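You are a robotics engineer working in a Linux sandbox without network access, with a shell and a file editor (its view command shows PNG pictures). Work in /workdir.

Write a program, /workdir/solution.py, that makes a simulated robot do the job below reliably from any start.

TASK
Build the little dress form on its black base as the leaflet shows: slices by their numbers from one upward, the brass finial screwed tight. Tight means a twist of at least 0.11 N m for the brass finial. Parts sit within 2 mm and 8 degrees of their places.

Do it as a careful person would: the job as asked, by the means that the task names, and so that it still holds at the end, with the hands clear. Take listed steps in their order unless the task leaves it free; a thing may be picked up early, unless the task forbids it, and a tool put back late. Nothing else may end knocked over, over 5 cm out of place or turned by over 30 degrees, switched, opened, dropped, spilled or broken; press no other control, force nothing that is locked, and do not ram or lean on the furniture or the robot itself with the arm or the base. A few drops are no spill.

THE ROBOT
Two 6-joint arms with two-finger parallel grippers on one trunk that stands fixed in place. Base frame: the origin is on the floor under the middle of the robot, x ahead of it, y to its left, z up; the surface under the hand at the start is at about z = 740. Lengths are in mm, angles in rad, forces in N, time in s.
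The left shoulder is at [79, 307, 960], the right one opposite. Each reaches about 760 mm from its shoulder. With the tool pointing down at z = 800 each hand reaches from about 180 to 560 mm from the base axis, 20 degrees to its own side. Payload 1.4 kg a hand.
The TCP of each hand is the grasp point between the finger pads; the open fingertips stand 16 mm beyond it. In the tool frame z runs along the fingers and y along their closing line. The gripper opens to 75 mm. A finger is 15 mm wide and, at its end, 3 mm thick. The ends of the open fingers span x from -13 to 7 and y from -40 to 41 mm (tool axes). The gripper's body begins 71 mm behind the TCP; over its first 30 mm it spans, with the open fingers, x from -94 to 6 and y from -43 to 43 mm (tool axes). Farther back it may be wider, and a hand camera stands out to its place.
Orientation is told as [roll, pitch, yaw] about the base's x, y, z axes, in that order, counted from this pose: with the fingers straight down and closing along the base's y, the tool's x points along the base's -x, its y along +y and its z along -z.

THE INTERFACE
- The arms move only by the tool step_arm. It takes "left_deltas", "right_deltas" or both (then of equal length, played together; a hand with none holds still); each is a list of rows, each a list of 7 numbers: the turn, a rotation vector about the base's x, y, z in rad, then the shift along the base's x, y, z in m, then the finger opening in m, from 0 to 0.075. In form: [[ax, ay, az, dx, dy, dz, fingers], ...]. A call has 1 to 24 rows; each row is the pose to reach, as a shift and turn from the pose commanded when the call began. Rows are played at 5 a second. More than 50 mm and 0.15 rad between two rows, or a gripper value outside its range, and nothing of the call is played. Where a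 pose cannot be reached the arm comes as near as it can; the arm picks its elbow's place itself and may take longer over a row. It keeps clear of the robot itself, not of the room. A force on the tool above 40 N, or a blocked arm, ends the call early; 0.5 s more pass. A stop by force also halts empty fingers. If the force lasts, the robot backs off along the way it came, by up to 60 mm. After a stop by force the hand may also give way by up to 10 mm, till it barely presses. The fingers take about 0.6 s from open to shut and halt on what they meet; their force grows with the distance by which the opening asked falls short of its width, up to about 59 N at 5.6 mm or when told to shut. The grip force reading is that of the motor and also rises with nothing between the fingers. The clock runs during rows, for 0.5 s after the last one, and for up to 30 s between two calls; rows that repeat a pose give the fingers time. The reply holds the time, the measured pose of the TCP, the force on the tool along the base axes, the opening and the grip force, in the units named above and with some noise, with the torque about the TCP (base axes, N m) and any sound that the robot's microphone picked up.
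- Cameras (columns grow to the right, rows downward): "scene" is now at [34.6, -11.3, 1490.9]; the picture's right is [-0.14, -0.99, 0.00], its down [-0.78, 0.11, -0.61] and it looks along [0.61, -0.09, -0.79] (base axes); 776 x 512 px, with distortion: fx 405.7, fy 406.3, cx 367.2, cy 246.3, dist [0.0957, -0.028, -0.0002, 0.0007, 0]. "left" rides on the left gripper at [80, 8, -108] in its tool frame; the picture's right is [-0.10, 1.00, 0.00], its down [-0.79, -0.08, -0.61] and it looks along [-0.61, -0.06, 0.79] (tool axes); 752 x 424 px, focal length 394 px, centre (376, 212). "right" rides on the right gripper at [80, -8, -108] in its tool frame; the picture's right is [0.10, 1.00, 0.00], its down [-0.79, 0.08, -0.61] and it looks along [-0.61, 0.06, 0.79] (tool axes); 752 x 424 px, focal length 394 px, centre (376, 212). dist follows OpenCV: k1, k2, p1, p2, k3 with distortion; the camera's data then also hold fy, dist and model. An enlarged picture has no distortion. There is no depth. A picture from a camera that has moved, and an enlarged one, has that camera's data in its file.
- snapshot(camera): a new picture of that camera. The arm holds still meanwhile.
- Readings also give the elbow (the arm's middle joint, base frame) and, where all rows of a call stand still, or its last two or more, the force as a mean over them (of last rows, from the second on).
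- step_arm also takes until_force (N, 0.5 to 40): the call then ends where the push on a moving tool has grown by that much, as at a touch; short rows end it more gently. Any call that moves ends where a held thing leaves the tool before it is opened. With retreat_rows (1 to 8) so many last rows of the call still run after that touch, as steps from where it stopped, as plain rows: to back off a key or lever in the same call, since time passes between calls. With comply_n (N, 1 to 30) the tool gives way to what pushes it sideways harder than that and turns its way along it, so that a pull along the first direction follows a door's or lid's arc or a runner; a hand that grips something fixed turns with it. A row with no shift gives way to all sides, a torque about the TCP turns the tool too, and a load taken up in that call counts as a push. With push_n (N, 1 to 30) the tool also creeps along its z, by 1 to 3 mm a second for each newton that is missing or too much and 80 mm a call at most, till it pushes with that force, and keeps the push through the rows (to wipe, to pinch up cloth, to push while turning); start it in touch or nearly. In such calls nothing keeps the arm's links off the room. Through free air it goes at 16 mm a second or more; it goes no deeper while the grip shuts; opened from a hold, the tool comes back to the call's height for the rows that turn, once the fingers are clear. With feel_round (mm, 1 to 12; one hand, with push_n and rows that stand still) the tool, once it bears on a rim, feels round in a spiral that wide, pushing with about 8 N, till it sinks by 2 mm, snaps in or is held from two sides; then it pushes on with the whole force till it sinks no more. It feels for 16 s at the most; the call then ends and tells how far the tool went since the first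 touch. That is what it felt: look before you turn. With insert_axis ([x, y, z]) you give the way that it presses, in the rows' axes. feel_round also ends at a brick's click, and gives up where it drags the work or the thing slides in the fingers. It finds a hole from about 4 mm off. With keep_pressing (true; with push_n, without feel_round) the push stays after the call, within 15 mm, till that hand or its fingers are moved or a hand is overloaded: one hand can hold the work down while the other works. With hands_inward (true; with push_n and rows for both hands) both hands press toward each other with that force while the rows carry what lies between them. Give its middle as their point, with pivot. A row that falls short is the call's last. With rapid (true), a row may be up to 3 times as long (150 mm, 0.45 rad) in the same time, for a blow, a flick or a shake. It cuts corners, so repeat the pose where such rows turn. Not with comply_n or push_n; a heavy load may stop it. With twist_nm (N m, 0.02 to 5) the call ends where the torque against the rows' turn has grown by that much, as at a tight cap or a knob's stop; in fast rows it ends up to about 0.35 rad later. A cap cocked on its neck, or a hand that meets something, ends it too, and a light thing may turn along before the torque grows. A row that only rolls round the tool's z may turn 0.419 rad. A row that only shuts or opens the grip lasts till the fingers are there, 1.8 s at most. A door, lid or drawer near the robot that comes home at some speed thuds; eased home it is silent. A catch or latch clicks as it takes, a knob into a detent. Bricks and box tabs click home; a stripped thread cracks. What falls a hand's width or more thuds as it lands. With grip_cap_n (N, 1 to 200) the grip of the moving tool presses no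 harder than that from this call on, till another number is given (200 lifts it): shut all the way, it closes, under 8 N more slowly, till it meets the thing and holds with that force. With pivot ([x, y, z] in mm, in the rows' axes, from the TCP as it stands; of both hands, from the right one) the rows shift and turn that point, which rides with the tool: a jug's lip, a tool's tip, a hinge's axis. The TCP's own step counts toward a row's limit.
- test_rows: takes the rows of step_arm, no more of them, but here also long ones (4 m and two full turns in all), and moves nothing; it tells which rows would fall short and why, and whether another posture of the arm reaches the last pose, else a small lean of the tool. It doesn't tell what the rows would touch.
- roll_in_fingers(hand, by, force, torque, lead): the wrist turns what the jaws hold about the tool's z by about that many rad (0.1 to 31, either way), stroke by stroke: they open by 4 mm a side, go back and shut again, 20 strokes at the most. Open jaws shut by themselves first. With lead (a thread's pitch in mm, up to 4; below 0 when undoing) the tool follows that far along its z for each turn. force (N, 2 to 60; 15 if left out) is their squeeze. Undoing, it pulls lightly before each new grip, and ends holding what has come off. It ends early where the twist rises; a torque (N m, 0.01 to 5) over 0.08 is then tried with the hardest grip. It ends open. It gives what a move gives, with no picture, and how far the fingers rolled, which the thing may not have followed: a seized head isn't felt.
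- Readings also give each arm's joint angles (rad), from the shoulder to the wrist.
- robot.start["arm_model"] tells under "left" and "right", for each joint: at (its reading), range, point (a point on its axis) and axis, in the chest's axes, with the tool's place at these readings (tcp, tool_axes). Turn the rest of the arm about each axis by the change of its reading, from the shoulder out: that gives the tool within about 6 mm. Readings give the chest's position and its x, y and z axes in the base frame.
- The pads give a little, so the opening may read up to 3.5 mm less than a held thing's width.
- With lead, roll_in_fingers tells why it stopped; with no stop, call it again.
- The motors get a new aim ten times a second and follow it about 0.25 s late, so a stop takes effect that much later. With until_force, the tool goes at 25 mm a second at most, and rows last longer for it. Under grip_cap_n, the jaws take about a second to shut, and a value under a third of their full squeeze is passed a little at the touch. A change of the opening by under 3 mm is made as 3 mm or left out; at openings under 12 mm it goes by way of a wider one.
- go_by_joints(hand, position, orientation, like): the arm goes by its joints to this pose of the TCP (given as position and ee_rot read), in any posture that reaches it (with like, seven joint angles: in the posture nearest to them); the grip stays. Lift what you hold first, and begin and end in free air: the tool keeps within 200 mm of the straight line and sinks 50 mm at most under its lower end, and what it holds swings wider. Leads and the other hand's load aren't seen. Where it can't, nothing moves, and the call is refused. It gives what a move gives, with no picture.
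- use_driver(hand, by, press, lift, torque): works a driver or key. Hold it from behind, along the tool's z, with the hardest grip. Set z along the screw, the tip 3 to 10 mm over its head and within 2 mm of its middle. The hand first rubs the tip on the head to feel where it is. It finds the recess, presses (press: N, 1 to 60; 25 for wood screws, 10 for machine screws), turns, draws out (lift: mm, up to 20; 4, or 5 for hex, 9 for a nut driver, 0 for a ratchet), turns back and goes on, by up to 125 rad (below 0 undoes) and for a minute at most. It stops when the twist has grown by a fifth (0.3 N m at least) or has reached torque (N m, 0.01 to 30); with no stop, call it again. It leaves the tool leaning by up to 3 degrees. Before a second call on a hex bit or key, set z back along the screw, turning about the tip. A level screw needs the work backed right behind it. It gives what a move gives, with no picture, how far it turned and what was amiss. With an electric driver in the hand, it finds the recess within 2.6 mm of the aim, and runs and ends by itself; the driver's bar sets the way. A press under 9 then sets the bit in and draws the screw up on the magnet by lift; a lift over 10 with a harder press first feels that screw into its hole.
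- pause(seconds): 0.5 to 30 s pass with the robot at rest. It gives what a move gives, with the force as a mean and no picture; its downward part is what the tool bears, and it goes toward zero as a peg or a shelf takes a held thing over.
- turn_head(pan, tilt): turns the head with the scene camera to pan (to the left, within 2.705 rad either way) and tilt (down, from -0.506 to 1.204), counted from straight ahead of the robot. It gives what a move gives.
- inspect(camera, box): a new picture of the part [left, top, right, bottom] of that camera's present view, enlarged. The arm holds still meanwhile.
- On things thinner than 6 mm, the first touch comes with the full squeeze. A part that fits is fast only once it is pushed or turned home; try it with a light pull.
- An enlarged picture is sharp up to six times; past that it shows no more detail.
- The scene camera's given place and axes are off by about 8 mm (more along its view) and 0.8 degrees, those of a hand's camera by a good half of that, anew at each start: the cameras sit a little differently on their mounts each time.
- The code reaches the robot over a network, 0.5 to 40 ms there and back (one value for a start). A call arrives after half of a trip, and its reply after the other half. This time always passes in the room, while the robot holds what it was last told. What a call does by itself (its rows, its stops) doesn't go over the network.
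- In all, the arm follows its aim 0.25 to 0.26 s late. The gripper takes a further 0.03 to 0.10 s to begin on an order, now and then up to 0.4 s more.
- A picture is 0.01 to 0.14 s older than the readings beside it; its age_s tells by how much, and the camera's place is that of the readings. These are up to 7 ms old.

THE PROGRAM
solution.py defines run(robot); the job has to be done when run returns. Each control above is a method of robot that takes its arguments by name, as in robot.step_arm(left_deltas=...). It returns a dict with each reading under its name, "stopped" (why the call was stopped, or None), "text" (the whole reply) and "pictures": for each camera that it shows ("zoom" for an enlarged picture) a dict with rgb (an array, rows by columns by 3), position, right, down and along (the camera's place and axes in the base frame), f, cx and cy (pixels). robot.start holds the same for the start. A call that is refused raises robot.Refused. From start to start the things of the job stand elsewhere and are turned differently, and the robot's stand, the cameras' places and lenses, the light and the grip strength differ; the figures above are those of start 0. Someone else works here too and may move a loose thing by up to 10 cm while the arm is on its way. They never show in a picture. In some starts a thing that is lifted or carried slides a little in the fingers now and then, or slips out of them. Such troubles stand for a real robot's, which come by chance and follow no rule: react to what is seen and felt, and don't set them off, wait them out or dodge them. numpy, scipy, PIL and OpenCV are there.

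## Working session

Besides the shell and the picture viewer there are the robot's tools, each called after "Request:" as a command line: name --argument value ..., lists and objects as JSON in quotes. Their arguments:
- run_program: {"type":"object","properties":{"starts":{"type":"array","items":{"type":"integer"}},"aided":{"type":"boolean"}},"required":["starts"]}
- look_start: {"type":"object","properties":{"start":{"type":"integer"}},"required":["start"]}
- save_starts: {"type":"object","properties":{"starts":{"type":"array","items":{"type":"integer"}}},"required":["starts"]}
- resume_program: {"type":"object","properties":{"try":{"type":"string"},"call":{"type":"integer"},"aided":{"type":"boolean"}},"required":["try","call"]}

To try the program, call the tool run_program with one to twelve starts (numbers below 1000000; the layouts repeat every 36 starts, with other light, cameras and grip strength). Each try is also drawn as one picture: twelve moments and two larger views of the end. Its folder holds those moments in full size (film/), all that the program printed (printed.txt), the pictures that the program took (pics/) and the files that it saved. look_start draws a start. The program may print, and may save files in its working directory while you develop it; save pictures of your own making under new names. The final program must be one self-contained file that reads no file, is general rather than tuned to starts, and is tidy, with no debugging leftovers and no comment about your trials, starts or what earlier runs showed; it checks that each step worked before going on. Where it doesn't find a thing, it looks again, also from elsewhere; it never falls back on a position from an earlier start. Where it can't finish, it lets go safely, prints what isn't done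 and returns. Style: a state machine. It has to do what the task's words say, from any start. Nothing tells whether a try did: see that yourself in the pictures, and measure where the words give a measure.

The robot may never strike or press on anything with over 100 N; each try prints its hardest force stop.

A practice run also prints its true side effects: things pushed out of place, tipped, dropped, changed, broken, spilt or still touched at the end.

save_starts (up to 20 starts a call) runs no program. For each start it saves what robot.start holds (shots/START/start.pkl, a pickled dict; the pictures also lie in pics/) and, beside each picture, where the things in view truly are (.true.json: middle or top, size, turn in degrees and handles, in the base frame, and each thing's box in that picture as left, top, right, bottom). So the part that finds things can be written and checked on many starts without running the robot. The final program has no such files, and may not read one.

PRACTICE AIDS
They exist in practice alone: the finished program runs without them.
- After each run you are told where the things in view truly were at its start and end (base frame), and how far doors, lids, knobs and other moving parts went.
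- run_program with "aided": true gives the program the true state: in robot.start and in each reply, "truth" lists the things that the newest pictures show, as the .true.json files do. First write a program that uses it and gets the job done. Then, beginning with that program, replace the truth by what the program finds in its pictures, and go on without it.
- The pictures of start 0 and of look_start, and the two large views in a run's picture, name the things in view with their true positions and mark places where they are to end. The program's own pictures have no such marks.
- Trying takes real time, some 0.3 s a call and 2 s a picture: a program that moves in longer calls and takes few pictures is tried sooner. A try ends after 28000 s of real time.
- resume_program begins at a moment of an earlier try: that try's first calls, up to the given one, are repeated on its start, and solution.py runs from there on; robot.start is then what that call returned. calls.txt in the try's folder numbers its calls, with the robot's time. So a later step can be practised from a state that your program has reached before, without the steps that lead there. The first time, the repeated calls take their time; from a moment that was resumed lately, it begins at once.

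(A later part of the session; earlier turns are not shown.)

```bash
cd /workdir && cat src/d_arm.py
```

```text
# ---------------------------------------------------------------- one arm: friction, calibration, camera

FRICTION = np.array([[-7, 0, -22, -25, -14, -12], [6, 0, 15, 22, 14, 12]]) / 1000  # lead that moves a joint down, up
JUMPINESS = np.array([0.5, 0.6, 1.0, 1.6, 1.2, 1.4]) / 1000
SUBSETS = np.array(list(itertools.product((0, 1), repeat=6)), float)
MODEL_SPREAD = np.r_[0.02, 0.04, 0.04, 0.045, 0.03, 0.03, 3e-5, 4e-5, 1.5e-4, 1.5e-4, 0.01, 0.01, 0.014, [12.0] * 3]
CHARTED = inv(weights([0.006, 0.006, 0.03], [1.5, 1.5, 0.8]))  # the covariance of a pose that the head has measured
FALLEN = inv(weights(0.15, 8.0))  # the same for a part that does not rest flat on the table
WOBBLES = np.concatenate([np.eye(4)[None]] + [turn(axis, [-0.15, 0.15]) for axis in range(3)])


def camera_pose(picture):
    return pose(np.array([picture["right"], picture["down"], picture["along"]]).T, picture["position"])


def zoom_box(picture, camera, point, radius):
    """The part of a camera's picture that holds a ball, in the picture's own proportions."""
    size = np.array(picture["rgb"].shape[1::-1])
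    local = apply(inv(camera), point)
    slope = local[:2] / max(local[2], 20.0)
    square = slope @ slope
    k1, k2 = picture.get("dist", (0, 0))[:2]
    pixel = slope * (1 + k1 * square + k2 * square ** 2) * picture["f"] + [picture["cx"], picture["cy"]]
    half = size / 2 * np.clip(2 * picture["f"] * radius / max(local[2], 20.0) / size[1], 1 / 6, 0.99)
    pixel = np.clip(pixel, half, size - half)
    return [int(v) for v in (*(pixel - half), *(pixel + half))]


class Arm:
    """Moves in joint space, leads each joint by its friction and learns how its readings differ from the truth."""

    def __init__(self, robot, hand, readings):
        self.robot, self.hand, self.readings = robot, hand, readings
        self.lens = robot.start["pictures"][hand]
        self.mount = inv(self.read) @ camera_pose(self.lens)
        self.errors, self.doubt = np.zeros(16), np.diag(MODEL_SPREAD ** 2)
        self.command, self.opening, self.force = self.q, 75.0, 200
        self.grit, self.stuck = np.ones((2, 6)), np.zeros((2, 6))  # friction as learnt; leads that moved nothing
        self.load = None  # the name of the held part and its pose in the tool frame
        self.twin = None  # the other arm

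    @property
    def read(self):
        roll, pitch, yaw = self.readings[self.hand + "_ee_rot"]
        return shift(*self.readings[self.hand + "_position"]) @ turn(2, yaw) @ turn(1, pitch) @ turn(0, roll) @ DOWN

    @property
    def q(self):
        """The joint angles that agree best with their own readings and with that of the tool's pose."""
        q = np.delete(self.readings[self.hand + "_joint angles"], 2)
        frames = chain(self.hand, q)
        J = jacobian(self.hand, frames, frames[-1][:3, 3])
        weighted = J.T @ weights(0.0007, 0.12)
        return q + np.linalg.solve(weighted @ J + np.eye(6) / 0.0008 ** 2, weighted @ gap(self.read, frames[-1]))

    @property
    def pose(self):
        return self.model(self.q)

    @property
    def held(self):
        return self.pose @ self.load[1]

    @property
    def width(self):
        return self.readings[self.hand + "_opening"]

    def bend(self, q, errors):
        """What each joint's true angle exceeds its reading by: an offset and the sag under the hand's weight."""
        frames = chain(self.hand, q)
        lever = jacobian(self.hand, frames, frames[5][..., :3, 3] - 60 * frames[5][..., :3, 2])[..., 5, :]
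        return errors[:6] + np.r_[0, errors[6:10], 0] * lever

    def stand(self, errors):
        at = shift(*shoulder(self.hand))
        return nudge(at, errors[10:]) @ inv(at)

    def frames(self, q, errors=None):
        errors = self.errors if errors is None else errors
        stand = self.stand(errors)
        return [stand @ frame for frame in chain(self.hand, q + self.bend(q, errors))]

    def model(self, q, errors=None):
        return self.frames(q, errors)[-1]

    def solve(self, T):
        q = joints(self.hand, inv(self.stand(self.errors)) @ T)
        return q - self.bend(q - self.bend(q, self.errors), self.errors)

    def sensitivity(self, T):
        """How the seen pose of a thing at T changes with each error of the model."""
        q = self.q
        local = inv(self.model(q)) @ T
        return np.array([gap(self.model(q, self.errors + step) @ local, T) / step.sum()
                         for step in np.diag(MODEL_SPREAD / 50)]).T

    def learn(self, fit, expected, spread):
        """Correct the model by a thing that was expected at a pose with this covariance; returns its pose anew."""
        local, shared = inv(self.pose) @ fit.pose, self.doubt @ self.sensitivity(expected).T
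        trust = inv(spread)
        self.errors = self.errors - shared @ trust @ gap(fit.pose, expected)
        self.doubt = self.doubt - shared @ (trust - trust @ inv(trust + fit.information / 4) @ trust) @ shared.T
        self.doubt += np.diag(MODEL_SPREAD / 100) ** 2
        return self.pose @ local

    def call(self, control, **arguments):
        reply = getattr(self.robot, control)(**arguments)
        self.readings.update(reply)
        return reply

    def jump(self, q):
        """Go by joints; this also tells the program anew which pose the arm is commanded to."""
        T = chain(self.hand, q)[-1]
        angles = Rotation.from_matrix((T @ DOWN)[:3, :3]).as_euler("xyz")
        self.call("go_by_joints", hand=self.hand, position=T[:3, 3].tolist(), orientation=angles.tolist(),
                  like=np.insert(q, 2, 0).tolist())
        self.command = q

    def rows(self, commands):
        origin = chain(self.hand, self.command)[-1]
        return [(np.r_[gap(T, origin), self.opening] / [1, 1, 1, 1000, 1000, 1000, 1000]).tolist()
                for T in chain(self.hand, np.array(commands))[-1]]

    def play(self, commands, hold=0, **options):
        """Send joint commands as rows, cut to the length that a row may have; true if a twist limit ended them."""
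        steps, last = [], self.command
        for q in np.clip(commands, LOW + 0.004, HIGH - 0.004):
            change = gap(chain(self.hand, q)[-1], chain(self.hand, last)[-1])
            count = int(max(norm(change[:3]) / 0.125, norm(change[3:]) / 42, abs(q - last).max() / 0.14)) + 1
            steps += list(np.linspace(last, q, count + 1)[1:])
            last = q
        steps += [last] * hold
        for first in range(0, len(steps), 24):
            batch = steps[first:first + 24]
            reply = self.call("step_arm", **{self.hand + "_deltas": self.rows(batch)}, **options)
            self.command = batch[-1]
            if reply["stopped"]:  # a stop sets the commands of both arms to where they are
                self.command, self.twin.command = self.q, self.twin.q
            if "twist_nm" in options and "torque grew" in (reply["stopped"] or ""):
                return True
            mishaps = [line for line in reply["text"].splitlines() if "out of reach" in line or "leant on" in line]
            if reply["stopped"] or mishaps:
                self.jump(self.q)
                raise Trouble(reply["stopped"] or mishaps[0])
        return False

    def friction(self, q):
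        """The leads at which each joint stops going down and going up; the shoulder's grow with the weight on it."""
        reach = norm(chain(self.hand, q)[5][:2, 3] - shoulder(self.hand)[:2])
        return self.grit * (FRICTION + np.outer([-0.002 - 6.5e-5 * reach, 0.008 + 3.5e-5 * reach], np.eye(6)[1]))

    def arrive(self, commands, goal, free=True):
        """Play commands, let the joints creep in, then slacken them so that none slips on; free if nothing is touched."""
        before, edges = self.q, self.friction(goal)
        self.play(list(commands) + [commands[-1]] * 2 + [goal + edges.mean(0)])
        lead, moved = commands[-1] - self.q, self.q - before
        pushed = np.array([lead < edges[0] / 2, lead > edges[1] / 2])
        self.stuck = np.where(pushed, lead, np.where(abs(moved) > 0.003, 0, self.stuck))
        if free:
            slid = pushed & (abs(moved) > 0.004)
            self.grit = np.clip(self.grit * np.where(slid, 0.8 + 0.2 * lead / edges, 1), 0.6, 2.2)

    def follow(self, path, exact=False, free=True, **options):
        """Move through joint waypoints."""
        anchor, lead, commands = self.q, self.command - self.q, []
        for q in path:
            moves = abs(q - anchor) > 0.0015
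            down, up = self.friction(q)
            lead = np.where(moves, np.where(q > anchor, up, down), lead)
            anchor = np.where(moves, q, anchor)
            commands.append(anchor + lead)
        self.stuck = np.zeros((2, 6))
        return self.arrive(commands, anchor, free) if exact else self.play(commands, **options)

    def line(self, T, step):
        """Joint waypoints along the straight way to pose T, and which of them the arm gets to on that way."""
        start = self.pose
        change = gap(T, start)
        count = int(max(norm(change[3:]) / step, norm(change[:3]) / (step / 200))) + 1
        path = self.solve(np.array([nudge(start, change * k / count) for k in range(1, count + 1)]))
        return path, np.logical_and.accumulate(((path > LOW) & (path < HIGH)).all(1))

    def correct(self, change, point, scale):
        """Nudge the tool about a point with those joints that do so most surely; scale weighs the six errors."""
        q = self.q
        J = jacobian(self.hand, chain(self.hand, q), point) * scale[:, None]
        options = J * SUBSETS[:, None, :]
        moves = np.linalg.solve(options.swapaxes(1, 2) @ options + 1e-3 * np.eye(6),
                                ((change * scale) @ options)[..., None])[..., 0]
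        edges = self.friction(q)
        edge, stuck = (np.where(moves > 0, pair[1], pair[0]) for pair in (edges, self.stuck))
        lead = np.sign(moves) * np.maximum(abs(0.9 * edge + moves), abs(stuck + 0.5 * moves) + 0.001)
        likely = (moves + 0.7 * (lead - 0.9 * edge - moves)) * SUBSETS
        noise = (JUMPINESS * SUBSETS) ** 2 + (0.1 * moves) ** 2
        best = (norm(likely @ J.T - change * scale) ** 2 + noise @ (J ** 2).sum(0))[1:].argmin() + 1
        self.arrive([q + np.where(SUBSETS[best] > 0, lead[best], edges.mean(0))], q + likely[best])

    def settle(self, T, within, offset=np.eye(4), scale=(30, 30, 25, 1, 1, 1), tries=12):
        """Bring the frame at offset from the TCP to pose T as the joints read it; returns the weighted error."""
        for tried in range(tries + 1):
            now = self.pose @ offset
            change = gap(T, now)
            if norm(change * scale) < within * (1 + 0.1 * tried) or tried == tries:
                return norm(change * scale)
            self.correct(change, now[:3, 3], np.array(scale, float))

    def glide(self, T, step=15.0, exact=False, free=True):
        path, reached = self.line(T, step)
        if not reached.all():
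            raise Trouble(f"the {self.hand} arm cannot go straight there")
        self.follow(path, exact, free)

    def withdraw(self, T):
        """Go straight towards pose T as far as the arm can."""
        path, reached = self.line(T, 15.0)
        if reached.any():
            self.follow(path[reached])

    def jaws(self, opening):
        self.opening = min(float(opening), 75.0)
        self.play([self.command], hold=1)

    def grip(self, width, force=200):
        """Shut the jaws on something that should be this wide."""
        self.opening = 0.0
        self.play([self.command], hold=1, **({} if force == self.force else {"grip_cap_n": force}))
        self.force = force
        if not width - 4.5 < self.width < width + 3:
            raise Trouble(f"the jaws shut to {self.width:.1f} mm on something {width:.1f} mm wide")

    def let_go(self, back=30.0):
        """Open the jaws a little and draw them off what they held."""
        self.jaws(self.width + 16)
        self.load = None
        self.withdraw(shift(z=5) @ self.pose @ shift(z=-back))

    def look(self, point=None, radius=60.0):
        """A picture of the hand's camera, enlarged about a ball if one is given."""
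        camera = self.pose @ self.mount
        if point is None:
            picture = self.robot.snapshot(camera=self.hand)["pictures"][self.hand]
        else:
            box = zoom_box(self.lens, camera, point, radius)
            picture = self.robot.inspect(camera=self.hand, box=box)["pictures"]["zoom"]
        covers = [(fingers(self.width), self.pose)]
        if self.load:
            covers.append((SHAPE[self.load[0]], self.held))
        return View(picture, camera, covers)

    def sight(self, shapes, T, what, covers=(), least=FOUND, fallen=False):
        """Look for a thing that is charted at T, by any of these shapes, and learn from it; its pose for this arm."""
        J = self.sensitivity(T)
        spread = (FALLEN if fallen else CHARTED) + J @ self.doubt @ J.T
        reach = np.clip(3 * np.sqrt(np.diag(spread)[3:].max()), 6, 80)
        view = self.look(apply(T, shapes[0].middle), shapes[0].radius + reach)
        view.covers += covers
        fits = [view.find(shape, T, inv(spread), reach, WOBBLES[:None if fallen else 1]) for shape in shapes]
        fit = max(fits, key=lambda fit: fit.quality)
        if fit.quality < least or fit.length < 25:
            raise Trouble(f"the {what} is not where it was last seen")
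        return self.learn(fit, T, spread)

    def follow_load(self, view, loose=False):
        """Find the held part anew in a picture of this hand's camera; loose if it may have shifted a good deal."""
        name, shape = self.load[0], SHAPE[self.load[0]]
        if self.width < 5:
            raise Trouble(f"the {name} has left the fingers")
        fit = view.fit(shape, self.held, self.held, weights(0.01, 0.5), (0.8, 0.5, 0.35, 0.35))
        if loose or fit.quality < 0.55:
            fit = max(fit, view.find(shape, self.held, weights(0.06, 2.5), 6), key=lambda one: one.quality)
        if loose and fit.quality < 0.5:
            fit = max(fit, view.find(shape, self.held, weights(0.12, 4), 14, WOBBLES), key=lambda one: one.quality)
        if fit.quality < FOUND:
            raise Trouble("it is not where it was gripped")
        self.load = name, inv(self.pose) @ fit.pose
        view.covers[-1] = shape, fit.pose

    def find_load(self):
        self.follow_load(self.look(apply(self.held, SHAPE[self.load[0]].middle), SHAPE[self.load[0]].radius + 8), True)

    def find_fingers(self):
        """Learn where the camera sits on the hand from where it sees the fingers."""
        view = self.look(self.pose[:3, 3], 55)
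        fit = view.find(view.covers[0][0], self.pose, weights(0.004, 5), 16)
        if fit.quality > 0.5:
            self.mount = inv(fit.pose) @ view.camera
        return fit.quality > 0.5
```

```bash
cd /workdir && cat src/b_shapes.py src/c_view.py
```

```text
# ---------------------------------------------------------------- shapes of the parts and the fingers

SLICES = tuple(f"slice {n}" for n in range(1, 10))
ORDER = ("base", "foot", "stem", "hem") + SLICES + ("shoulder", "neck", "disc", "finial")
HEIGHT = dict(zip(ORDER, (19.0, 18.0, 34.0, 14.0) + (18.0,) * 11 + (8.3, 26.3)))
SEAT = dict(zip(ORDER, np.cumsum([0.0] + [HEIGHT[name] for name in ORDER[:-1]])))
PEG_HEIGHT = dict(zip(ORDER, (11.0, 10.0, 10.0) + (9.0,) * 11 + (16.0, 7.7, 0.0)))  # what stands above a part's top
KEYED = ORDER[:-3]  # the parts that carry a keyed peg
ROUND = ORDER[-2:]  # the parts that fit at any turn
LYING = shift(z=10.9) @ turn(1, np.pi / 2) @ shift(z=-9.0)  # the finial on its side, knob towards +x
BANDS = {"slice 3": 8.0, "slice 5": 9.6, "slice 8": 5.7}

# Sections of the torso, from the bottom of slice 1 to the top of slice 9: half length, back, front, bust.
TORSO = np.array([
    [43.05, 27.90, 26.12, 0.00], [43.54, 29.45, 26.61, 0.00], [43.28, 30.46, 26.61, 0.00],
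    [40.45, 28.32, 25.80, 0.00], [33.38, 21.71, 22.42, 0.00], [31.82, 19.96, 21.43, 0.00],
    [34.93, 21.57, 23.30, 0.13], [37.92, 22.79, 27.16, 4.65], [39.83, 24.08, 25.58, 3.04],
    [43.39, 21.48, 18.82, 0.11]])
BULGE = np.array([
    [0.10, 0.00, 0.00, 0.00], [-0.03, -0.05, 0.00, 0.00], [0.10, -0.10, 0.28, 0.00],
    [0.52, 0.51, 0.34, 0.00], [-0.75, 0.03, -0.04, 0.00], [-0.25, 0.00, 0.00, 0.00],
    [-0.03, 0.12, -0.22, -0.07], [-0.05, -0.09, 0.14, 0.23], [0.77, 0.71, 0.41, -0.63]])
SHOULDER = np.array([
    [3.0, 43.06, 20.47, 17.79], [7.5, 41.59, 18.90, 15.86], [13.0, 31.33, 16.93, 14.72], [18.0, 16.94, 15.10, 14.08]])
HEM = ((0, 1.5), (0.2, 0.75), (0.75, 0.2), (1.5, 0), (12, 0), (13, 0.27), (13.73, 1), (14, 2))  # height, inset
# Turned parts, each as convex pieces of (radius, height).
TURNED = {
    "base": [[(61.5, 0.0), (61.95, 7.6), (59.0, 9.0), (28.0, 18.6)]],
    "foot": [[(26.9, 0.0), (27.05, 11.0), (24.5, 14.0), (21.5, 16.2), (17.5, 17.7), (12.0, 18.05)]],
    "stem": [[(17.45, 0.0), (17.5, 12.0), (12.9, 16.0)], [(12.9, 16.0), (12.2, 21.0), (12.15, 27.0)],
             [(12.15, 27.0), (19.0, 31.0), (19.05, 34.1)]],
    "neck": [[(15.86, 0.0), (14.07, 18.0)], [(2.98, 18.0), (2.98, 32.5), (2.04, 34.0)]],
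    "disc": [[(16.0, 0.0), (16.0, 8.26)]],
    "finial": [[(9.9, 0.0), (10.9, 1.0), (10.9, 13.1), (8.7, 15.6)], [(3.3, 15.0), (3.3, 18.0)],
               [(3.3, 17.5), (6.3, 20.4), (6.2, 23.35), (2.8, 26.3)]]}


def oval(z, half, back, front, bust=0.0, power=2.3, count=72):
    angle = np.arange(count) * 2 * np.pi / count
    c, s = np.cos(angle), np.sin(angle)
    x, y = half * np.sign(c) * abs(c) ** (2 / power), np.sign(s) * abs(s) ** (2 / power)
    y = y * np.where(s > 0, back, front + bust * np.exp(-((abs(x) - 14.7) / 14.2) ** 2))
    return np.c_[x, y, np.full(count, z)]


def circle(radius, z):
    return oval(z, radius, radius, radius, power=2, count=int(np.clip(2 * radius + 12, 16, 96)))


def trapezoid(z, inset=0.0):
    front, back, depth = 7.02 - 0.69 * inset, 11.51 - 1.44 * inset, 6.0 - inset
    return np.array([[front, -depth, z], [back, depth, z], [-back, depth, z], [-front, -depth, z]])


def section(name, z):
    n, t = SLICES.index(name), z / HEIGHT[name]
    return oval(z, *(TORSO[n] * (1 - t) + TORSO[n + 1] * t + BULGE[n] * 4 * t * (1 - t)))


def solids(name):
    """A part as a list of convex pieces, each a stack of rings."""
    top, rise = HEIGHT[name], PEG_HEIGHT[name]
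    if name in SLICES:
        pieces = [[section(name, z) for z in np.linspace(0, top, 4)]]
    elif name == "shoulder":
        pieces = [[oval(0, *TORSO[9])] + [oval(*row) for row in SHOULDER]]
    elif name == "hem":
        pieces = [[oval(z, 45 - inset, 29 - inset, 29 - inset, power=2) for z, inset in HEM]]
    else:
        pieces = [[circle(piece[0][0], z) * [r / piece[0][0], r / piece[0][0], 1] for r, z in piece]
                  for piece in TURNED[name]]
    if name in KEYED:
        pieces.append([trapezoid(top), trapezoid(top + rise - 1.58), trapezoid(top + rise, 1.27)])
    return [np.array(piece) for piece in pieces]


def markings(name):
    """Rings that show on a part's surface, each with the way that it faces."""
    if name in BANDS:
        rings = [section(name, BANDS[name] + edge) for edge in (-1.6, 1.6)]
        return [(ring, unit(np.cross(np.roll(ring, -1, 0) - ring, UP))) for ring in rings]
    label = np.array([[-20.0, -38.5, 16.0], [-20.0, -46.3, 13.5], [20.0, -46.3, 13.5], [20.0, -38.5, 16.0]])
    return {"base": [(label, UP), (circle(28.0, 18.9), UP)], "disc": [(circle(3.35, 8.26), UP)],
            "finial": [(circle(3.25, 0.0), -UP)]}.get(name, [])


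def planes(points):
    return np.unique(ConvexHull(points).equations.round(3), axis=0)


def hidden(points, eye, faces, skin):
    """Which points the convex body with these faces, shrunk by skin, hides from the eye."""
    depth = -(points @ faces[:, :3].T + faces[:, 3] + skin)
    rate = (eye - points) @ faces[:, :3].T
    t = depth / np.where(abs(rate) < 1e-9, 1e-9, rate)
    return np.maximum(np.where(rate < 0, t, 0).max(1), 0) < np.where(rate >= 0, t, 1).min(1)


class Shape:
    """Points along the edges of a body, with the two faces that meet at each of them."""

    def __init__(self, pieces, marks=(), bodies=None, skin=0.4, spacing=1.5, knurled=False):
        self.skin, self.knurled, edges = skin, knurled, []
        for rings in pieces:
            after, up = np.roll(rings, -1, 1), np.broadcast_to(UP, rings[:1].shape)
            walls = unit(np.cross(after[1:] - rings[:-1], rings[1:] - after[:-1]))
            faces = np.concatenate([-up, walls, up])
            edges += [(rings, after, faces[:-1], faces[1:]), (rings[:-1], rings[1:], np.roll(walls, 1, 1), walls)]
        for ring, normal in marks:
            edges.append((ring, np.roll(ring, -1, 0)) + (np.broadcast_to(normal, ring.shape),) * 2)
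        start, end, one, other = (np.concatenate([edge[i].reshape(-1, 3) for edge in edges]) for i in range(4))
        counts = np.maximum(1, np.round(norm(end - start) / spacing)).astype(int)
        edge = np.repeat(np.arange(len(counts)), counts)
        t = (np.concatenate([np.arange(n) for n in counts]) + 0.5) / counts[edge]
        self.points = start[edge] + (end - start)[edge] * t[:, None]
        self.tangent, self.length = unit(end - start)[edge], (norm(end - start) / counts)[edge]
        self.one, self.other = one[edge], other[edge]
        self.sharp = ((one * other).sum(1) < (-1 if knurled else 0.85))[edge] | (edge >= len(start) - sum(len(m[0]) for m in marks))
        self.usable, self.pieces = np.ones(len(edge), bool), [rings.reshape(-1, 3) for rings in pieces]
        self.bodies = [planes(rings[:, ::max(1, rings.shape[1] // 20)].reshape(-1, 3)) for rings in bodies or pieces]
        self.middle = (self.points.min(0) + self.points.max(0)) / 2
        self.radius = norm(self.points - self.middle).max()

    def seen(self, eye):
        """Indices of the points on outlines and creases in sight of the eye; a knurled body shows only its silhouette."""
        ray = eye - self.points
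        a, b = (ray * self.one).sum(1), (ray * self.other).sum(1)
        index = np.nonzero(self.usable & ((a * b < 0) | (self.sharp & (a > 0) & (b > 0))))[0]
        for faces in self.bodies:
            for viewer in (eye, -100 * eye)[:1 + self.knurled]:
                index = index[~hidden(self.points[index], viewer, faces, 0.4 if viewer is eye else 0.2)]
        return index


def fingers(opening):
    """The two fingers in the tool frame."""
    sections = ((-45, -58.6, 7.0, 21.0, 2.65), (-11.5, -28.9, 6.8, 7.1, 0.6), (16, -6.4, 6.0, 2.85, 0.0))
    one = np.array([[[x0, inner, z], [x1, inner, z], [x1, outer, z], [x0, min(outer, inner + 3), z]]
                    for z, x0, x1, outer, inner in sections]) + [0, opening / 2, 0]
    pair = [one, one[:, ::-1] * [1, -1, 1]]
    shape = Shape(pair, bodies=[finger[i:i + 2] for finger in pair for i in (0, 1)], skin=-0.8)
    shape.usable = (abs(shape.tangent[:, 2]) > 0.01) | (shape.points[:, 2] > 15)
    return shape


def stack(count):
    """The upper end of the first count parts put together, with its origin where the next part is to sit."""
    pieces, bodies, marks = [], [], []
    for index in range(max(count - 3, 0), count):
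        name, down = ORDER[index], UP * (SEAT[ORDER[count]] - SEAT[ORDER[index]])
        own = [piece - down for piece in solids(name)[:-1 if name in KEYED and index < count - 1 else None]]
        bodies += own
        marks += [(ring - down, normal) for ring, normal in markings(name)]
        if pieces and ORDER[index - 1] in SLICES:
            own[0] = np.concatenate([pieces.pop(), own[0][1:]])
        pieces += own
    return Shape(pieces, marks, bodies)


def resting(name):
    """A part's pose on the table when it is not turned."""
    return shift(z=TABLE) @ (LYING if name == "finial" else np.eye(4))


def rests(name, T):
    """Whether a part at T stands or lies on the table as it was laid out."""
    return np.allclose(T[2], resting(name)[2], atol=1e-3)


def grounded(name, T):
    """A part turned as in T, with its middle over the origin and its lowest point on the table."""
    x, y, _ = apply(T, SHAPE[name].middle)
    return shift(-x, -y, TABLE - apply(T, SHAPE[name].points)[:, 2].min()) @ T


MOUTH = [(trapezoid(0.0, -0.3), -UP)]  # of the socket in a part's underside
SHAPE = {name: Shape(solids(name), markings(name) + MOUTH * (name in KEYED)) for name in ORDER}
OUTLINE = {**SHAPE, "finial": Shape(solids("finial"), knurled=True)}  # the shapes by which parts are searched for
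TOP = stack(len(ORDER) - 1)  # what the finial is screwed onto
SOCKET = Shape(solids("neck")[:1], MOUTH, spacing=0.7)  # the neck from below

# ---------------------------------------------------------------- finding shapes in a picture

FOUND = 0.4  # the least quality of a fit that is believed
FAINT = 0.28  # the same for things that stay where they are and show few edges


@dataclass
class Fit:
    pose: np.ndarray
    quality: float  # the share of the expected outline that the picture shows
    information: np.ndarray
    length: float  # of the expected outline


class View:
    """An undistorted picture with its camera's pose; covers lists the (shape, pose) of what may hide things."""

    def __init__(self, picture, camera, covers=()):
        self.rgb, self.camera, self.covers = picture["rgb"], camera, list(covers)
        self.f, self.centre = picture["f"], np.array([picture["cx"], picture["cy"]]) - 0.5
        self.size = np.array(self.rgb.shape[1::-1])
        self.layers, self.fields = {}, {}

    @property
    def eye(self):
        return self.camera[:3, 3]

    def project(self, points):
        local = (np.asarray(points, float) - self.eye) @ self.camera[:3, :3]
        return local[..., :2] / np.maximum(local[..., 2:], 1) * self.f + self.centre

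    def ray(self, pixels):
        slope = (np.asarray(pixels, float) - self.centre) / self.f
        return np.concatenate([slope, np.ones(slope.shape[:-1] + (1,))], -1) @ self.camera[:3, :3].T

    def scale(self, T):
        """Pixels for each mm at this pose."""
        return self.f / max(20.0, (T[:3, 3] - self.eye) @ self.camera[:3, 2])

    def inside(self, pixels, border=4):
        return ((pixels > border) & (pixels < self.size - 1 - border)).all(-1)

    @staticmethod
    def sample(image, pixels):
        pixels = pixels.astype(np.float32)
        return cv2.remap(image, pixels[..., 0], pixels[..., 1], cv2.INTER_LINEAR, borderMode=cv2.BORDER_REPLICATE)

    def tint(self, one, other):
        """The logarithm of the ratio of two colour channels, which shadows hardly change."""
        rgb = cv2.GaussianBlur(self.rgb.astype(np.float32), (0, 0), min(self.f / 1500 + 0.3, 1.2)) + 4
        return np.log(rgb[..., one] / rgb[..., other])

    def brass(self):
        """How much of each pixel shows brass, with its white highlights filled in."""
        mask = np.clip((self.tint(1, 2) - 0.45) / 0.25, 0, 1)
        solid = ndimage.binary_fill_holes(cv2.morphologyEx(mask, cv2.MORPH_CLOSE, np.ones((5, 5))) > 0.5)
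        return np.maximum(mask, ndimage.binary_erosion(solid, border_value=1))

    def tones(self, knurled=False):
        """The picture as edges are sought in it; for a knurled part the brass is painted over in one colour."""
        if knurled not in self.layers:
            rgb = self.rgb.astype(np.float32)
            if knurled:
                rgb += self.brass()[..., None] * (np.float32([255, 200, 0]) - rgb)
            self.layers[knurled] = cv2.GaussianBlur(np.sqrt(rgb + 6) * 16, (0, 0), 1.0)
        return self.layers[knurled]

    def outline(self, shape, T):
        """The edge points in sight: their places, pixels, normals in the picture and lengths."""
        index = shape.seen(apply(inv(T), self.eye))
        points = apply(T, shape.points[index])
        pixels = self.project(points)
        along = (self.project(points + 0.1 * shape.tangent[index] @ T[:3, :3].T) - pixels) * 10
        free = self.inside(pixels)
        for cover, at in self.covers:
            if cover is not shape:
                back = inv(at)
                for faces in cover.bodies:
                    free[free] = ~hidden(apply(back, points[free]), apply(back, self.eye), faces, cover.skin)
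        length = norm(along) / self.scale(T) * shape.length[index]
        return points[free], pixels[free], (unit(along)[:, ::-1] * [1, -1])[free], length[free]

    def field(self, step, knurled):
        """The direction of edges, as doubled angles, on a grid of step pixels."""
        if (step, knurled) not in self.fields:
            small = cv2.resize(self.tones(knurled), None, fx=1 / step, fy=1 / step, interpolation=cv2.INTER_AREA)
            gx, gy = cv2.Sobel(small, -1, 1, 0) / 8, cv2.Sobel(small, -1, 0, 1) / 8
            doubled = np.stack([(gx * gx - gy * gy).sum(2), 2 * (gx * gy).sum(2)], -1)
            self.fields[step, knurled] = cv2.GaussianBlur(doubled / (norm(doubled)[..., None] + 30), (0, 0), 0.9)
        return self.fields[step, knurled]

    def slide(self, shape, T, reach, grain=0.8):
        """The best shift of a shape across the picture within reach: its score and the shifted pose."""
        scale = self.scale(T)
        step = max(1, round(scale * grain))
        field, span = self.field(step, shape.knurled), int(reach * scale / step) + 1
        _, pixels, normal, length = self.outline(shape, T)
        if len(pixels) < 10:
            return -1.0, T
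        cells = np.minimum(np.round((pixels + 0.5) / step - 0.5).astype(int), np.array(field.shape[1::-1]) - 1)
        low, high = cells.min(0), cells.max(0) + 1
        pattern = np.zeros((high[1] - low[1], high[0] - low[0], 2), np.float32)
        doubled = np.c_[normal[:, 0] ** 2 - normal[:, 1] ** 2, 2 * normal[:, 0] * normal[:, 1]]
        np.add.at(pattern, (cells[:, 1] - low[1], cells[:, 0] - low[0]), doubled * length[:, None])
        area = np.pad(field, ((span, span), (span, span), (0, 0)))[low[1]:high[1] + 2 * span, low[0]:high[0] + 2 * span]
        _, score, _, at = cv2.minMaxLoc(cv2.matchTemplate(area, pattern, cv2.TM_CCORR))
        return score / length.sum(), shift(*self.camera[:3, :2] @ ((np.array(at) - span) * step / scale)) @ T

    def edges(self, shape, T, reach):
        """For each outline point: how a nudge moves it, its distance to the picture's edge, its weight and length."""
        points, pixels, normal, length = self.outline(shape, T)
        if len(points) < 10:
            return None
        scale = self.scale(T)
        width = max(reach * scale, 1.5)
        offsets = np.arange(-int(1.5 * width) - 3, int(1.5 * width) + 4)
        across = pixels[:, None] + normal[:, None] * offsets[:, None]
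        along = normal[:, None, ::-1] * [1, -1] * min(2.0, 0.4 * scale)
        profile = sum(self.sample(self.tones(shape.knurled), across + along * k) for k in (-1, 0, 1)) / 3
        slope = norm(profile[:, 2:] - profile[:, :-2]) / 2
        a, b, c, offsets = slope[:, :-2], slope[:, 1:-1], slope[:, 2:], offsets[2:-2]
        score = np.where((b >= a) & (b > c), b / (b + 8) * np.exp(-0.5 * (offsets / width) ** 2), 0)
        best = np.arange(len(score)), score.argmax(1)
        a, b, c = a[best], b[best], c[best]
        distance = (offsets[best[1]] + np.clip(0.5 * (a - c) / np.minimum(a - 2 * b + c, -1e-6), -0.5, 0.5)) / scale
        local = (points - self.eye) @ self.camera[:3, :3]
        rate = np.c_[normal, -(normal * local[:, :2]).sum(1) / local[:, 2]] * (self.f / local[:, 2:] / scale)
        rate = rate @ self.camera[:3, :3].T
        weight = length * (score[best] > 0) * b * b / (b * b + 16)
        return np.c_[np.cross(points - T[:3, 3], rate), rate], distance, weight, length

    def fit(self, shape, T, prior, trust, reaches=(2, 1.2, 0.8, 0.5, 0.35, 0.35)):
        """Pull the shape from pose T onto the picture's edges; trust is the information in the prior pose."""
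        finest = 0.5 / self.scale(T)
        for reach in reaches:
            edges = self.edges(shape, T, reach)
            if edges is None:
                return Fit(T, 0.0, np.zeros((6, 6)), 0.0)
            rate, distance, weight, length = edges
            spread, pull, x = max(0.4 * reach, finest), trust @ gap(prior, T), np.zeros(6)
            for _ in range(4):
                weighted = rate.T * (weight / (1 + ((distance - rate @ x) / spread) ** 2) ** 2 / spread ** 2 / 8)
                x = np.linalg.solve(weighted @ rate + trust, weighted @ distance + pull)
            T = nudge(T, x)
        met = abs(distance - rate @ x) < max(0.3, 1.5 * finest)
        return Fit(T, float((weight * met).sum() / length.sum()), weighted @ rate, float(length.sum()))

    def scatter(self, fit):
        """The covariance of a fit's place; sizes tell little about distance, so it is wide along the line of sight."""
        ray = fit.pose[:3, 3] - self.eye
        own = inv(fit.information / 4 + weights(0.015, 50))[3:, 3:]
        return own + np.outer(ray, ray) * 0.015 ** 2 + np.eye(3) * (0.05 / max(fit.quality, 0.01) ** 2) ** 2

    def find(self, shape, prior, trust, reach, turns=(np.eye(4),)):
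        """Search for the shape within reach of the prior pose, also along the line of sight and in several turns."""
        sight = unit(prior[:3, 3] - self.eye)
        spread = np.sqrt(sight @ inv(trust)[3:, 3:] @ sight)
        step = 0.035 * norm(prior[:3, 3] - self.eye)
        count = int(min(2 * spread, reach) / step + 0.5)
        starts = [self.slide(shape, shift(*sight * step * k) @ prior @ turned, reach)
                  for k in range(-count, count + 1) for turned in turns]
        starts = [T for _, T in sorted(starts, key=lambda start: -start[0])[:3]]
        fits = [self.fit(shape, T, prior if len(turns) == 1 else pose(T[:3, :3], prior[:3, 3]), trust) for T in starts]
        if reach < 10:
            fits.append(self.fit(shape, prior, prior, trust, (1, 0.7, 0.5, 0.35, 0.35)))
        return max(fits, key=lambda fit: fit.quality)
```

```bash
cd /workdir && cat tmp/t13.py; echo -----; cat tmp/t12.py; echo -----; cat exp/rock.py; echo ----; cat devtail.py; cat build.py; cat tmp/ed.py
```

```text
from ldst import *
np.set_printoptions(precision=1,suppress=True,linewidth=220)
exec(open('form.py').read())
D=pickle.load(open('post.pkl','rb')); ALL=[]
for run,cs in D.items():
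    E=[];Wd=[]
    for pic,base,vs,T,bp,tp in cs:
        if any(k not in T for k in TORSO_PARTS+('neck','disc')) or T['shoulder'][0]<-45: continue
        T['base']=np.r_[0,np.round((base[:2,3]-[45,10])/50)*50+[45,10]]
        views=[View(dict(rgb=r,f=f,cx=c[0]+.5,cy=c[1]+.5),cam) for r,f,c,cam in vs]
        room=Room(); room.base=base; room.built=len(ORDER)-1
        try: S=stance(views,room,bp,tp)
        except Trouble as e: print('  ',pic,e); continue
        tr=np.array([T[n]-np.r_[0,T['base'][1:]] for n in TORSO_PARTS]); tr[-1,1:]=(T['neck'][1:]+T['disc'][1:]+T['shoulder'][1:])/3-T['base'][1:]
        e=S*[180/np.pi,1,1]-tr
        if len(sys.argv)>1 and sys.argv[1] in run: print('  ',pic,e[:,0],e[[2,4,7,9],1],e[[2,4,7,9],2])
        if T['shoulder'][0]<-25: Wd.append((S[[4,7]][:,1:].ravel(),tr[[4,7]][:,1:].ravel(),e))
        else: E.append(e)
    E=np.array(E); ALL.append(E)
    print(run,len(E),'tw',E[...,0].mean(0)[[0,2,4,6,7,9]],'sd %.1f'%E[...,0].std(0).mean(),'max %.1f'%abs(E[...,0]).max(),'x',E[:,[2,4,7,9],1].mean(0),'y',E[:,[2,4,7,9],2].mean(0),'sd',E[:,[2,4,7,9],1:].std(0).mean(0))
    for w in Wd[:2]: print('      wedge',w[0],'true',w[1],'tw',w[2][[2,4,7,9],0])
-----
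import sys,os; sys.path.insert(0,'/workdir')
from ldst import *
from show import files
np.set_printoptions(precision=1,suppress=True,linewidth=220)
_SL={(87,56):1,(87,57):2,(86,57):3,(81,54):4,(67,44):5,(70,45):6,(76,53):7,(79,55):8,(87,52):9}
_NM={'bun foot':'foot','turned stem':'stem','hem plate':'hem','shoulder piece':'shoulder','form neck':'neck','neck disc':'disc','brass finial':'finial','form base':'base'}
def tname(t): return 'slice %d'%_SL.get((int(t['size'][0]),int(t['size'][1])),0) if t['name']=='form slice' else _NM.get(t['name'])
def cases(run):
    d='/workdir/runs/'+run; L,F=pickle.load(open(d+'/log.pkl','rb')); fs=files(d); job=ldst(states(run+'/')[-1] if 0 else sorted(glob.glob(d+'/st_*.pkl'),key=os.path.getmtime)[-1])
    truth={p['pic']:e['r'].get('truth') for e in L for p in e['pics'].values()}
    for a,b in zip(F,F[1:]):
        if a['name']=='base' and b['name']=='top' and b['pic']==a['pic']+1:
            T={}
            for t in (truth[a['pic']] or [])+(truth[b['pic']] or []):
                k=tname(t)
                if k in SHAPE: y=np.radians(t['yaw']); T[k]=np.r_[t['yaw']+90,np.array(t['centre'][:2])-turn(2,y)[:2,:2]@SHAPE[k].middle[:2]]
            views=[View(dict(rgb=cv2.imread(fs[f['pic']])[...,::-1].copy(),f=f['f'],cx=f['c'][0]+.5,cy=f['c'][1]+.5),f['camera']) for f in (a,b)]
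            yield b['pic'],job.room,views,T,a['pose'],b['pose']
if __name__=='__main__':
    out={}
    for run in sys.argv[1:]:
        out[run]=[]
        for pic,room,views,T,bp,tp in cases(run):
            out[run].append((pic,room.base,[(v.rgb,v.f,v.centre,v.camera) for v in views],T,bp,tp))
        print(run,len(out[run]),T.get('base'))
    pickle.dump(out,open('post.pkl','wb'))
-----
def patch(job):
    def experiment():
        w=job.wrench; arm=w.arm
        def truth():
            job.head.look(job.room.base[:3,3]+[0,0,200],130); T={tname(t):t for t in STATE['truth']}
            return ' '.join('%s %d'%(k[0]+k[-1],T[k]['yaw']+90) for k in ('hem','slice 5','slice 9','neck','finial') if k in T)+' '+str((np.array(T['neck']['centre'][:2])%50-[45,10]) if 'neck' in T else '')+' t'+str(T['neck'].get('tilt') if 'neck' in T else ''),T
        for force in (15,40,15,40):
            w.swing(w.aside)
            with w.out_of_sight(): offset,twist=job.head.posture(job.room); s,T=truth()
            twist=np.radians(T['neck']['yaw']+90); say('FORCE',force,s)
            w.recentre(offset,heading(job.room.base)+twist)
            swings=ROCKING-twist; start=(w.low+w.high-max(swings.max(),0)-min(swings.min(),0))/2
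            w.take(start,force,1.0)
            def report(tag):
                e=gap(arm.pose,knurl_grip(w.point,w.yaw)); say('   R',tag,'tool',np.degrees(e[:3]),e[3:],truth()[0])
            report('grip')
            for sw in swings: w.turn([start+sw]); report('%.0f'%np.degrees(sw+twist))
            w.top=w.top@turn(2,-twist); w.release(); report('open')
    job.experiment=experiment
FROM='experiment'
----


# ---- dev tail
import pickle as _pk, time as _tm, traceback as _tb, io as _io
np.set_printoptions(precision=1,suppress=True,linewidth=200)
LOG=[]; FITS=[]; STATE=dict(n=0,pic=0,clock=0.,truth=None)
_SL={(87,56):1,(87,57):2,(86,57):3,(81,54):4,(67,44):5,(70,45):6,(76,53):7,(79,55):8,(87,52):9}
_NM={'bun foot':'foot','turned stem':'stem','hem plate':'hem','shoulder piece':'shoulder','form neck':'neck','neck disc':'disc','brass finial':'finial','form base':'base'}
def tname(t): return 'slice %d'%_SL.get((int(t['size'][0]),int(t['size'][1])),0) if t['name']=='form slice' else _NM.get(t['name'])
def tr(*names): return ' '.join('%s%s y%d t%s'%(tname(t),np.array(t['centre'],int),t['yaw'],t.get('tilt')) for t in STATE['truth'] or [] if tname(t) in names)
class _Rec:
    def __init__(s,r): s.r=r; s.start=r.start; s.Refused=r.Refused
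    def __getattr__(s,name):
        def f(**k):
            r=getattr(s.r,name)(**k); STATE['n']+=1; STATE['clock']=r.get('clock',STATE['clock'])
            for p in r.get('pictures',{}).values(): STATE['pic']+=1; p['pic']=STATE['pic']
            if 'truth' in r and r['truth']: STATE['truth']=r['truth']
            LOG.append(dict(n=STATE['n'],name=name,args=k,r={a:b for a,b in r.items() if a!='pictures'},pics={c:{a:b for a,b in p.items() if a!='rgb'} for c,p in r.get('pictures',{}).items()}))
            for l in r.get('text','').split('\n'):
                if any(w in l for w in ('sound','heard','click','thud','crack','reach','stopped','microph','left the','slip')): say('TEXT',l)
            return r
        return f
_out=open('dev.txt','w')
def say(*a): _print('%d|%d|%.0f'%(STATE['n']+globals().get('N0',0),STATE['pic'],STATE['clock']),*a,file=_out,flush=True)
_print=print
def print(*a): say('PRINT',*a); _print(*a)
_vi=View.__init__
def _init(s,picture,*a,**k): _vi(s,picture,*a,**k); s.pic=picture.get('pic',0)
View.__init__=_init
def _name(shape): return next((k for k,v in [*SHAPE.items(),*OUTLINE.items(),('top',TOP),('socket',SOCKET)] if v is shape),getattr(shape,'name','fingers'))
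def _wrap(fn):
    def g(s,shape,*a,**k):
        STATE['depth']=STATE.get('depth',0)+1
        try: r=fn(s,shape,*a,**k)
        finally: STATE['depth']-=1
        if not STATE['depth'] and not STATE.get('mute'): FITS.append(dict(pic=s.pic,name=_name(shape),pose=r.pose,q=r.quality,info=r.information,length=r.length,camera=s.camera,f=s.f,c=s.centre,px=s.outline(shape,r.pose)[1].astype(np.float32),covers=[(_name(c),T) for c,T in s.covers],width=STATE.get('width'),args=a))
        return r
    return g
View.fit=_wrap(View.fit); View.find=_wrap(View.find)
_fg=fingers
def fingers(w): STATE['width']=w; return _fg(w)
_st=stack
def stack(n): s=_st(n); s.name='stack%d'%n; return s
def _after(cls,name,log):
    fn=getattr(cls,name)
    def g(s,*a,**k):
        n=len(FITS); c=STATE['n']
        try: r=fn(s,*a,**k)
        except Exception: say(' x',name,*['%.0f'%(100*f['q']) for f in FITS[n:]]); raise
        t=log(s,r,FITS[n:],*a)
        if t: say(' '+name,*['%.0f'%(100*f['q']) for f in FITS[n:]],*t)
        return r
    setattr(cls,name,g)
def _d(e): return np.degrees(e[:3]),e[3:]
_after(Arm,'sight',lambda s,r,F,sh,T,w,*a:(s.hand[0],w,*_d(gap(max(F,key=lambda f:f['q'])['pose'],T))))
_after(Arm,'find_fingers',lambda s,r,F:(r,s.mount[:3,3]))
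_after(Arm,'grip',lambda s,r,F,*a:(s.width,*a,*[f['q'].__round__(2) for f in FITS[-1:]]))
_fl=Arm.follow_load
def _follow(s,v,loose=False):
    H=s.load[1]; n=len(FITS); _fl(s,v,loose); d=gap(inv(H)@s.load[1],np.eye(4))
    if loose or norm(d[3:])>1 or norm(d[:3])>.03: say(' inhand',*['%.0f'%(100*f['q']) for f in FITS[n:]],*_d(d))
Arm.follow_load=_follow
_after(Gauge,'measure',lambda s,r,F:(*_d(r),'dv',(s.arm.held-F[-3]['pose'])[:3,3]-(F[-1]['pose']-F[-2]['pose'])[:3,3]) if len(F)>3 else ('down',r[3:]))
_after(Gauge,'sink',lambda s,r,F,h,*a:('STUCK',h,r) if r>h+3 else 0)
_rl=Gauge.released
def _released(s,n):
    for e in _rl(s,n): say(' released %.0f'%(100*FITS[-1]['q']),*_d(e),tr(n)); yield e
Gauge.released=_released
_after(Wrench,'measure',lambda s,r,F:('yaw %.0f'%np.degrees(s.yaw),s.top[:3,3],'tw %.0f rise %.2f'%(np.degrees(heading(s.top))+90,s.rise),tr('finial','neck')))
_after(Wrench,'turn',lambda s,r,F,y:(r,'yaw %.0f'%np.degrees(s.yaw),s.arm.readings[s.arm.hand+'_wrist_force'],s.arm.readings[s.arm.hand+'_torque']) if r or len(y)>1 else 0)
def _offsets():
    T={tname(t):t for t in STATE['truth'] or []}; out=[]
    for k in ORDER:
        if k not in T: continue
        t=T[k]; P=SHAPE[k].points; m=(P.min(0)+P.max(0))/2; y=np.radians(t['yaw']); c=np.array(t['centre'][:2])-(turn(2,y)[:2,:2]@m[:2])
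        out.append('%s%s:%.0f,%.0f,%d'%(k[0],k[-1],*c%100,t['yaw']+90))
    return out[-9::2]
_after(Head,'posture',lambda s,r,F,*a:(r[0][:2],'%.1f'%np.degrees(r[1]),*_offsets()))
_se=search
def search(eye,*a):
    STATE['mute']=1
    try: r=_se(eye,*a)
    finally: STATE['mute']=0
    say(' search',getattr(eye,'hand','head'),*['%s%s:%.0f'%(f.name[0],f.name[-1],100*f.score)+(str(f.pose[:2,3].round()) if len(r)<5 else '') for f in r]); return r
class _P(_pk.Pickler):
    def persistent_id(s,o):
        if isinstance(o,_Rec): return 'robot'
        if isinstance(o,type) and globals().get(o.__name__) is o: return o.__name__
def _dump(job,state):
    for x in [job.head]+job.arms: x.lens=dict(x.lens,rgb=np.zeros(x.lens['rgb'].shape[:2]+(0,)))
    for k in ('pictures','truth'): job.arms[0].readings.pop(k,0)
    with open('st_%d_%s_%s.pkl'%(STATE['n']+globals().get('N0',0),job.name.replace(' ',''),state),'wb') as f: _P(f).dump(job)
def _state(name):
    fn=getattr(Job,name)
    def g(s):
        if name in ('choose','carry','thread','engage','screw','tighten','straighten','recover','calibrate','find_key'): _dump(s,name)
        if name in ('pick','put_down','carry'): m=s.move; say('==' if name=='pick' else '--',name,s.name,s.arm.hand,np.degrees([heading(m.grip.pose@DOWN),lean(m.grip.pose@DOWN)]).round(),m.final,'%.1f'%m.cost,'tilt %.0f'%np.degrees(lean(m.goal)),(s.room.loose[s.name] if name=='pick' else m.goal)[:2,3].round())
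        elif name not in ('choose','replan','insert','seat','check'): say('--',name)
        try: return fn(s)
        except Exception as e:
            if not isinstance(e,Trouble): say(_tb.format_exc()[-600:])
            raise
    setattr(Job,name,g)
for _n in 'begin survey calibrate choose pick find_key replan stage put_down carry insert seat check offer thread engage screw tighten straighten finish recover give_up'.split():
    if hasattr(Job,_n): _state(_n)
_run=run
def run(robot):
    t=_tm.time(); robot=_Rec(robot)
    try:
        if 'RESUME' in globals():
            u=_pk.Unpickler(open(RESUME,'rb')); u.persistent_load=lambda k: robot if k=='robot' else globals()[k]; job=u.load()
            globals().get('patch',lambda j:0)(job); job.run(getattr(job,globals().get('FROM') or RESUME[:-4].split('/')[-1].split('_',3)[3]))
        else: _run(robot)
    except Exception: say(_tb.format_exc()); print('CRASH',_tb.format_exc()[-700:])
    finally: _pk.dump((LOG,FITS),open('log.pkl','wb')); say('real',round(_tm.time()-t),'cpu',round(_tm.process_time()))
import sys,glob
# build.py (dev build) | final | core | resume RUN CALL [extra.py]
src=''.join(open(f).read() for f in sorted(glob.glob('/workdir/src/*.py')))
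open('/workdir/tmp/core.py','w').write(src)
a=sys.argv[1] if len(sys.argv)>1 else ''
extra=''
if a=='resume':
    f=sorted(glob.glob(f'/workdir/runs/{sys.argv[2]}*/st_{sys.argv[3]}_*.pkl'))[0]; print(f); extra=f'\nRESUME={f!r}; N0={int(sys.argv[3])}\n'+''.join(open(x).read() for x in sys.argv[4:])
elif a.endswith('.py'): extra=open(a).read()
if a=='final': open('/workdir/solution.py','w').write(src.rstrip()+'\n')
elif a!='core': open('/workdir/solution.py','w').write(src+extra+open('/workdir/devtail.py').read())
def sub(f,a,b):
    s=open(f).read(); assert s.count(a)==1,(f,a[:60],s.count(a)); open(f,'w').write(s.replace(a,b))
def between(f,a,b,new):
    s=open(f).read(); assert s.count(a)==1,(f,a,s.count(a)); i=s.index(a); j=s.index(b,i+1); open(f,'w').write(s[:i]+new+s[j:])
```

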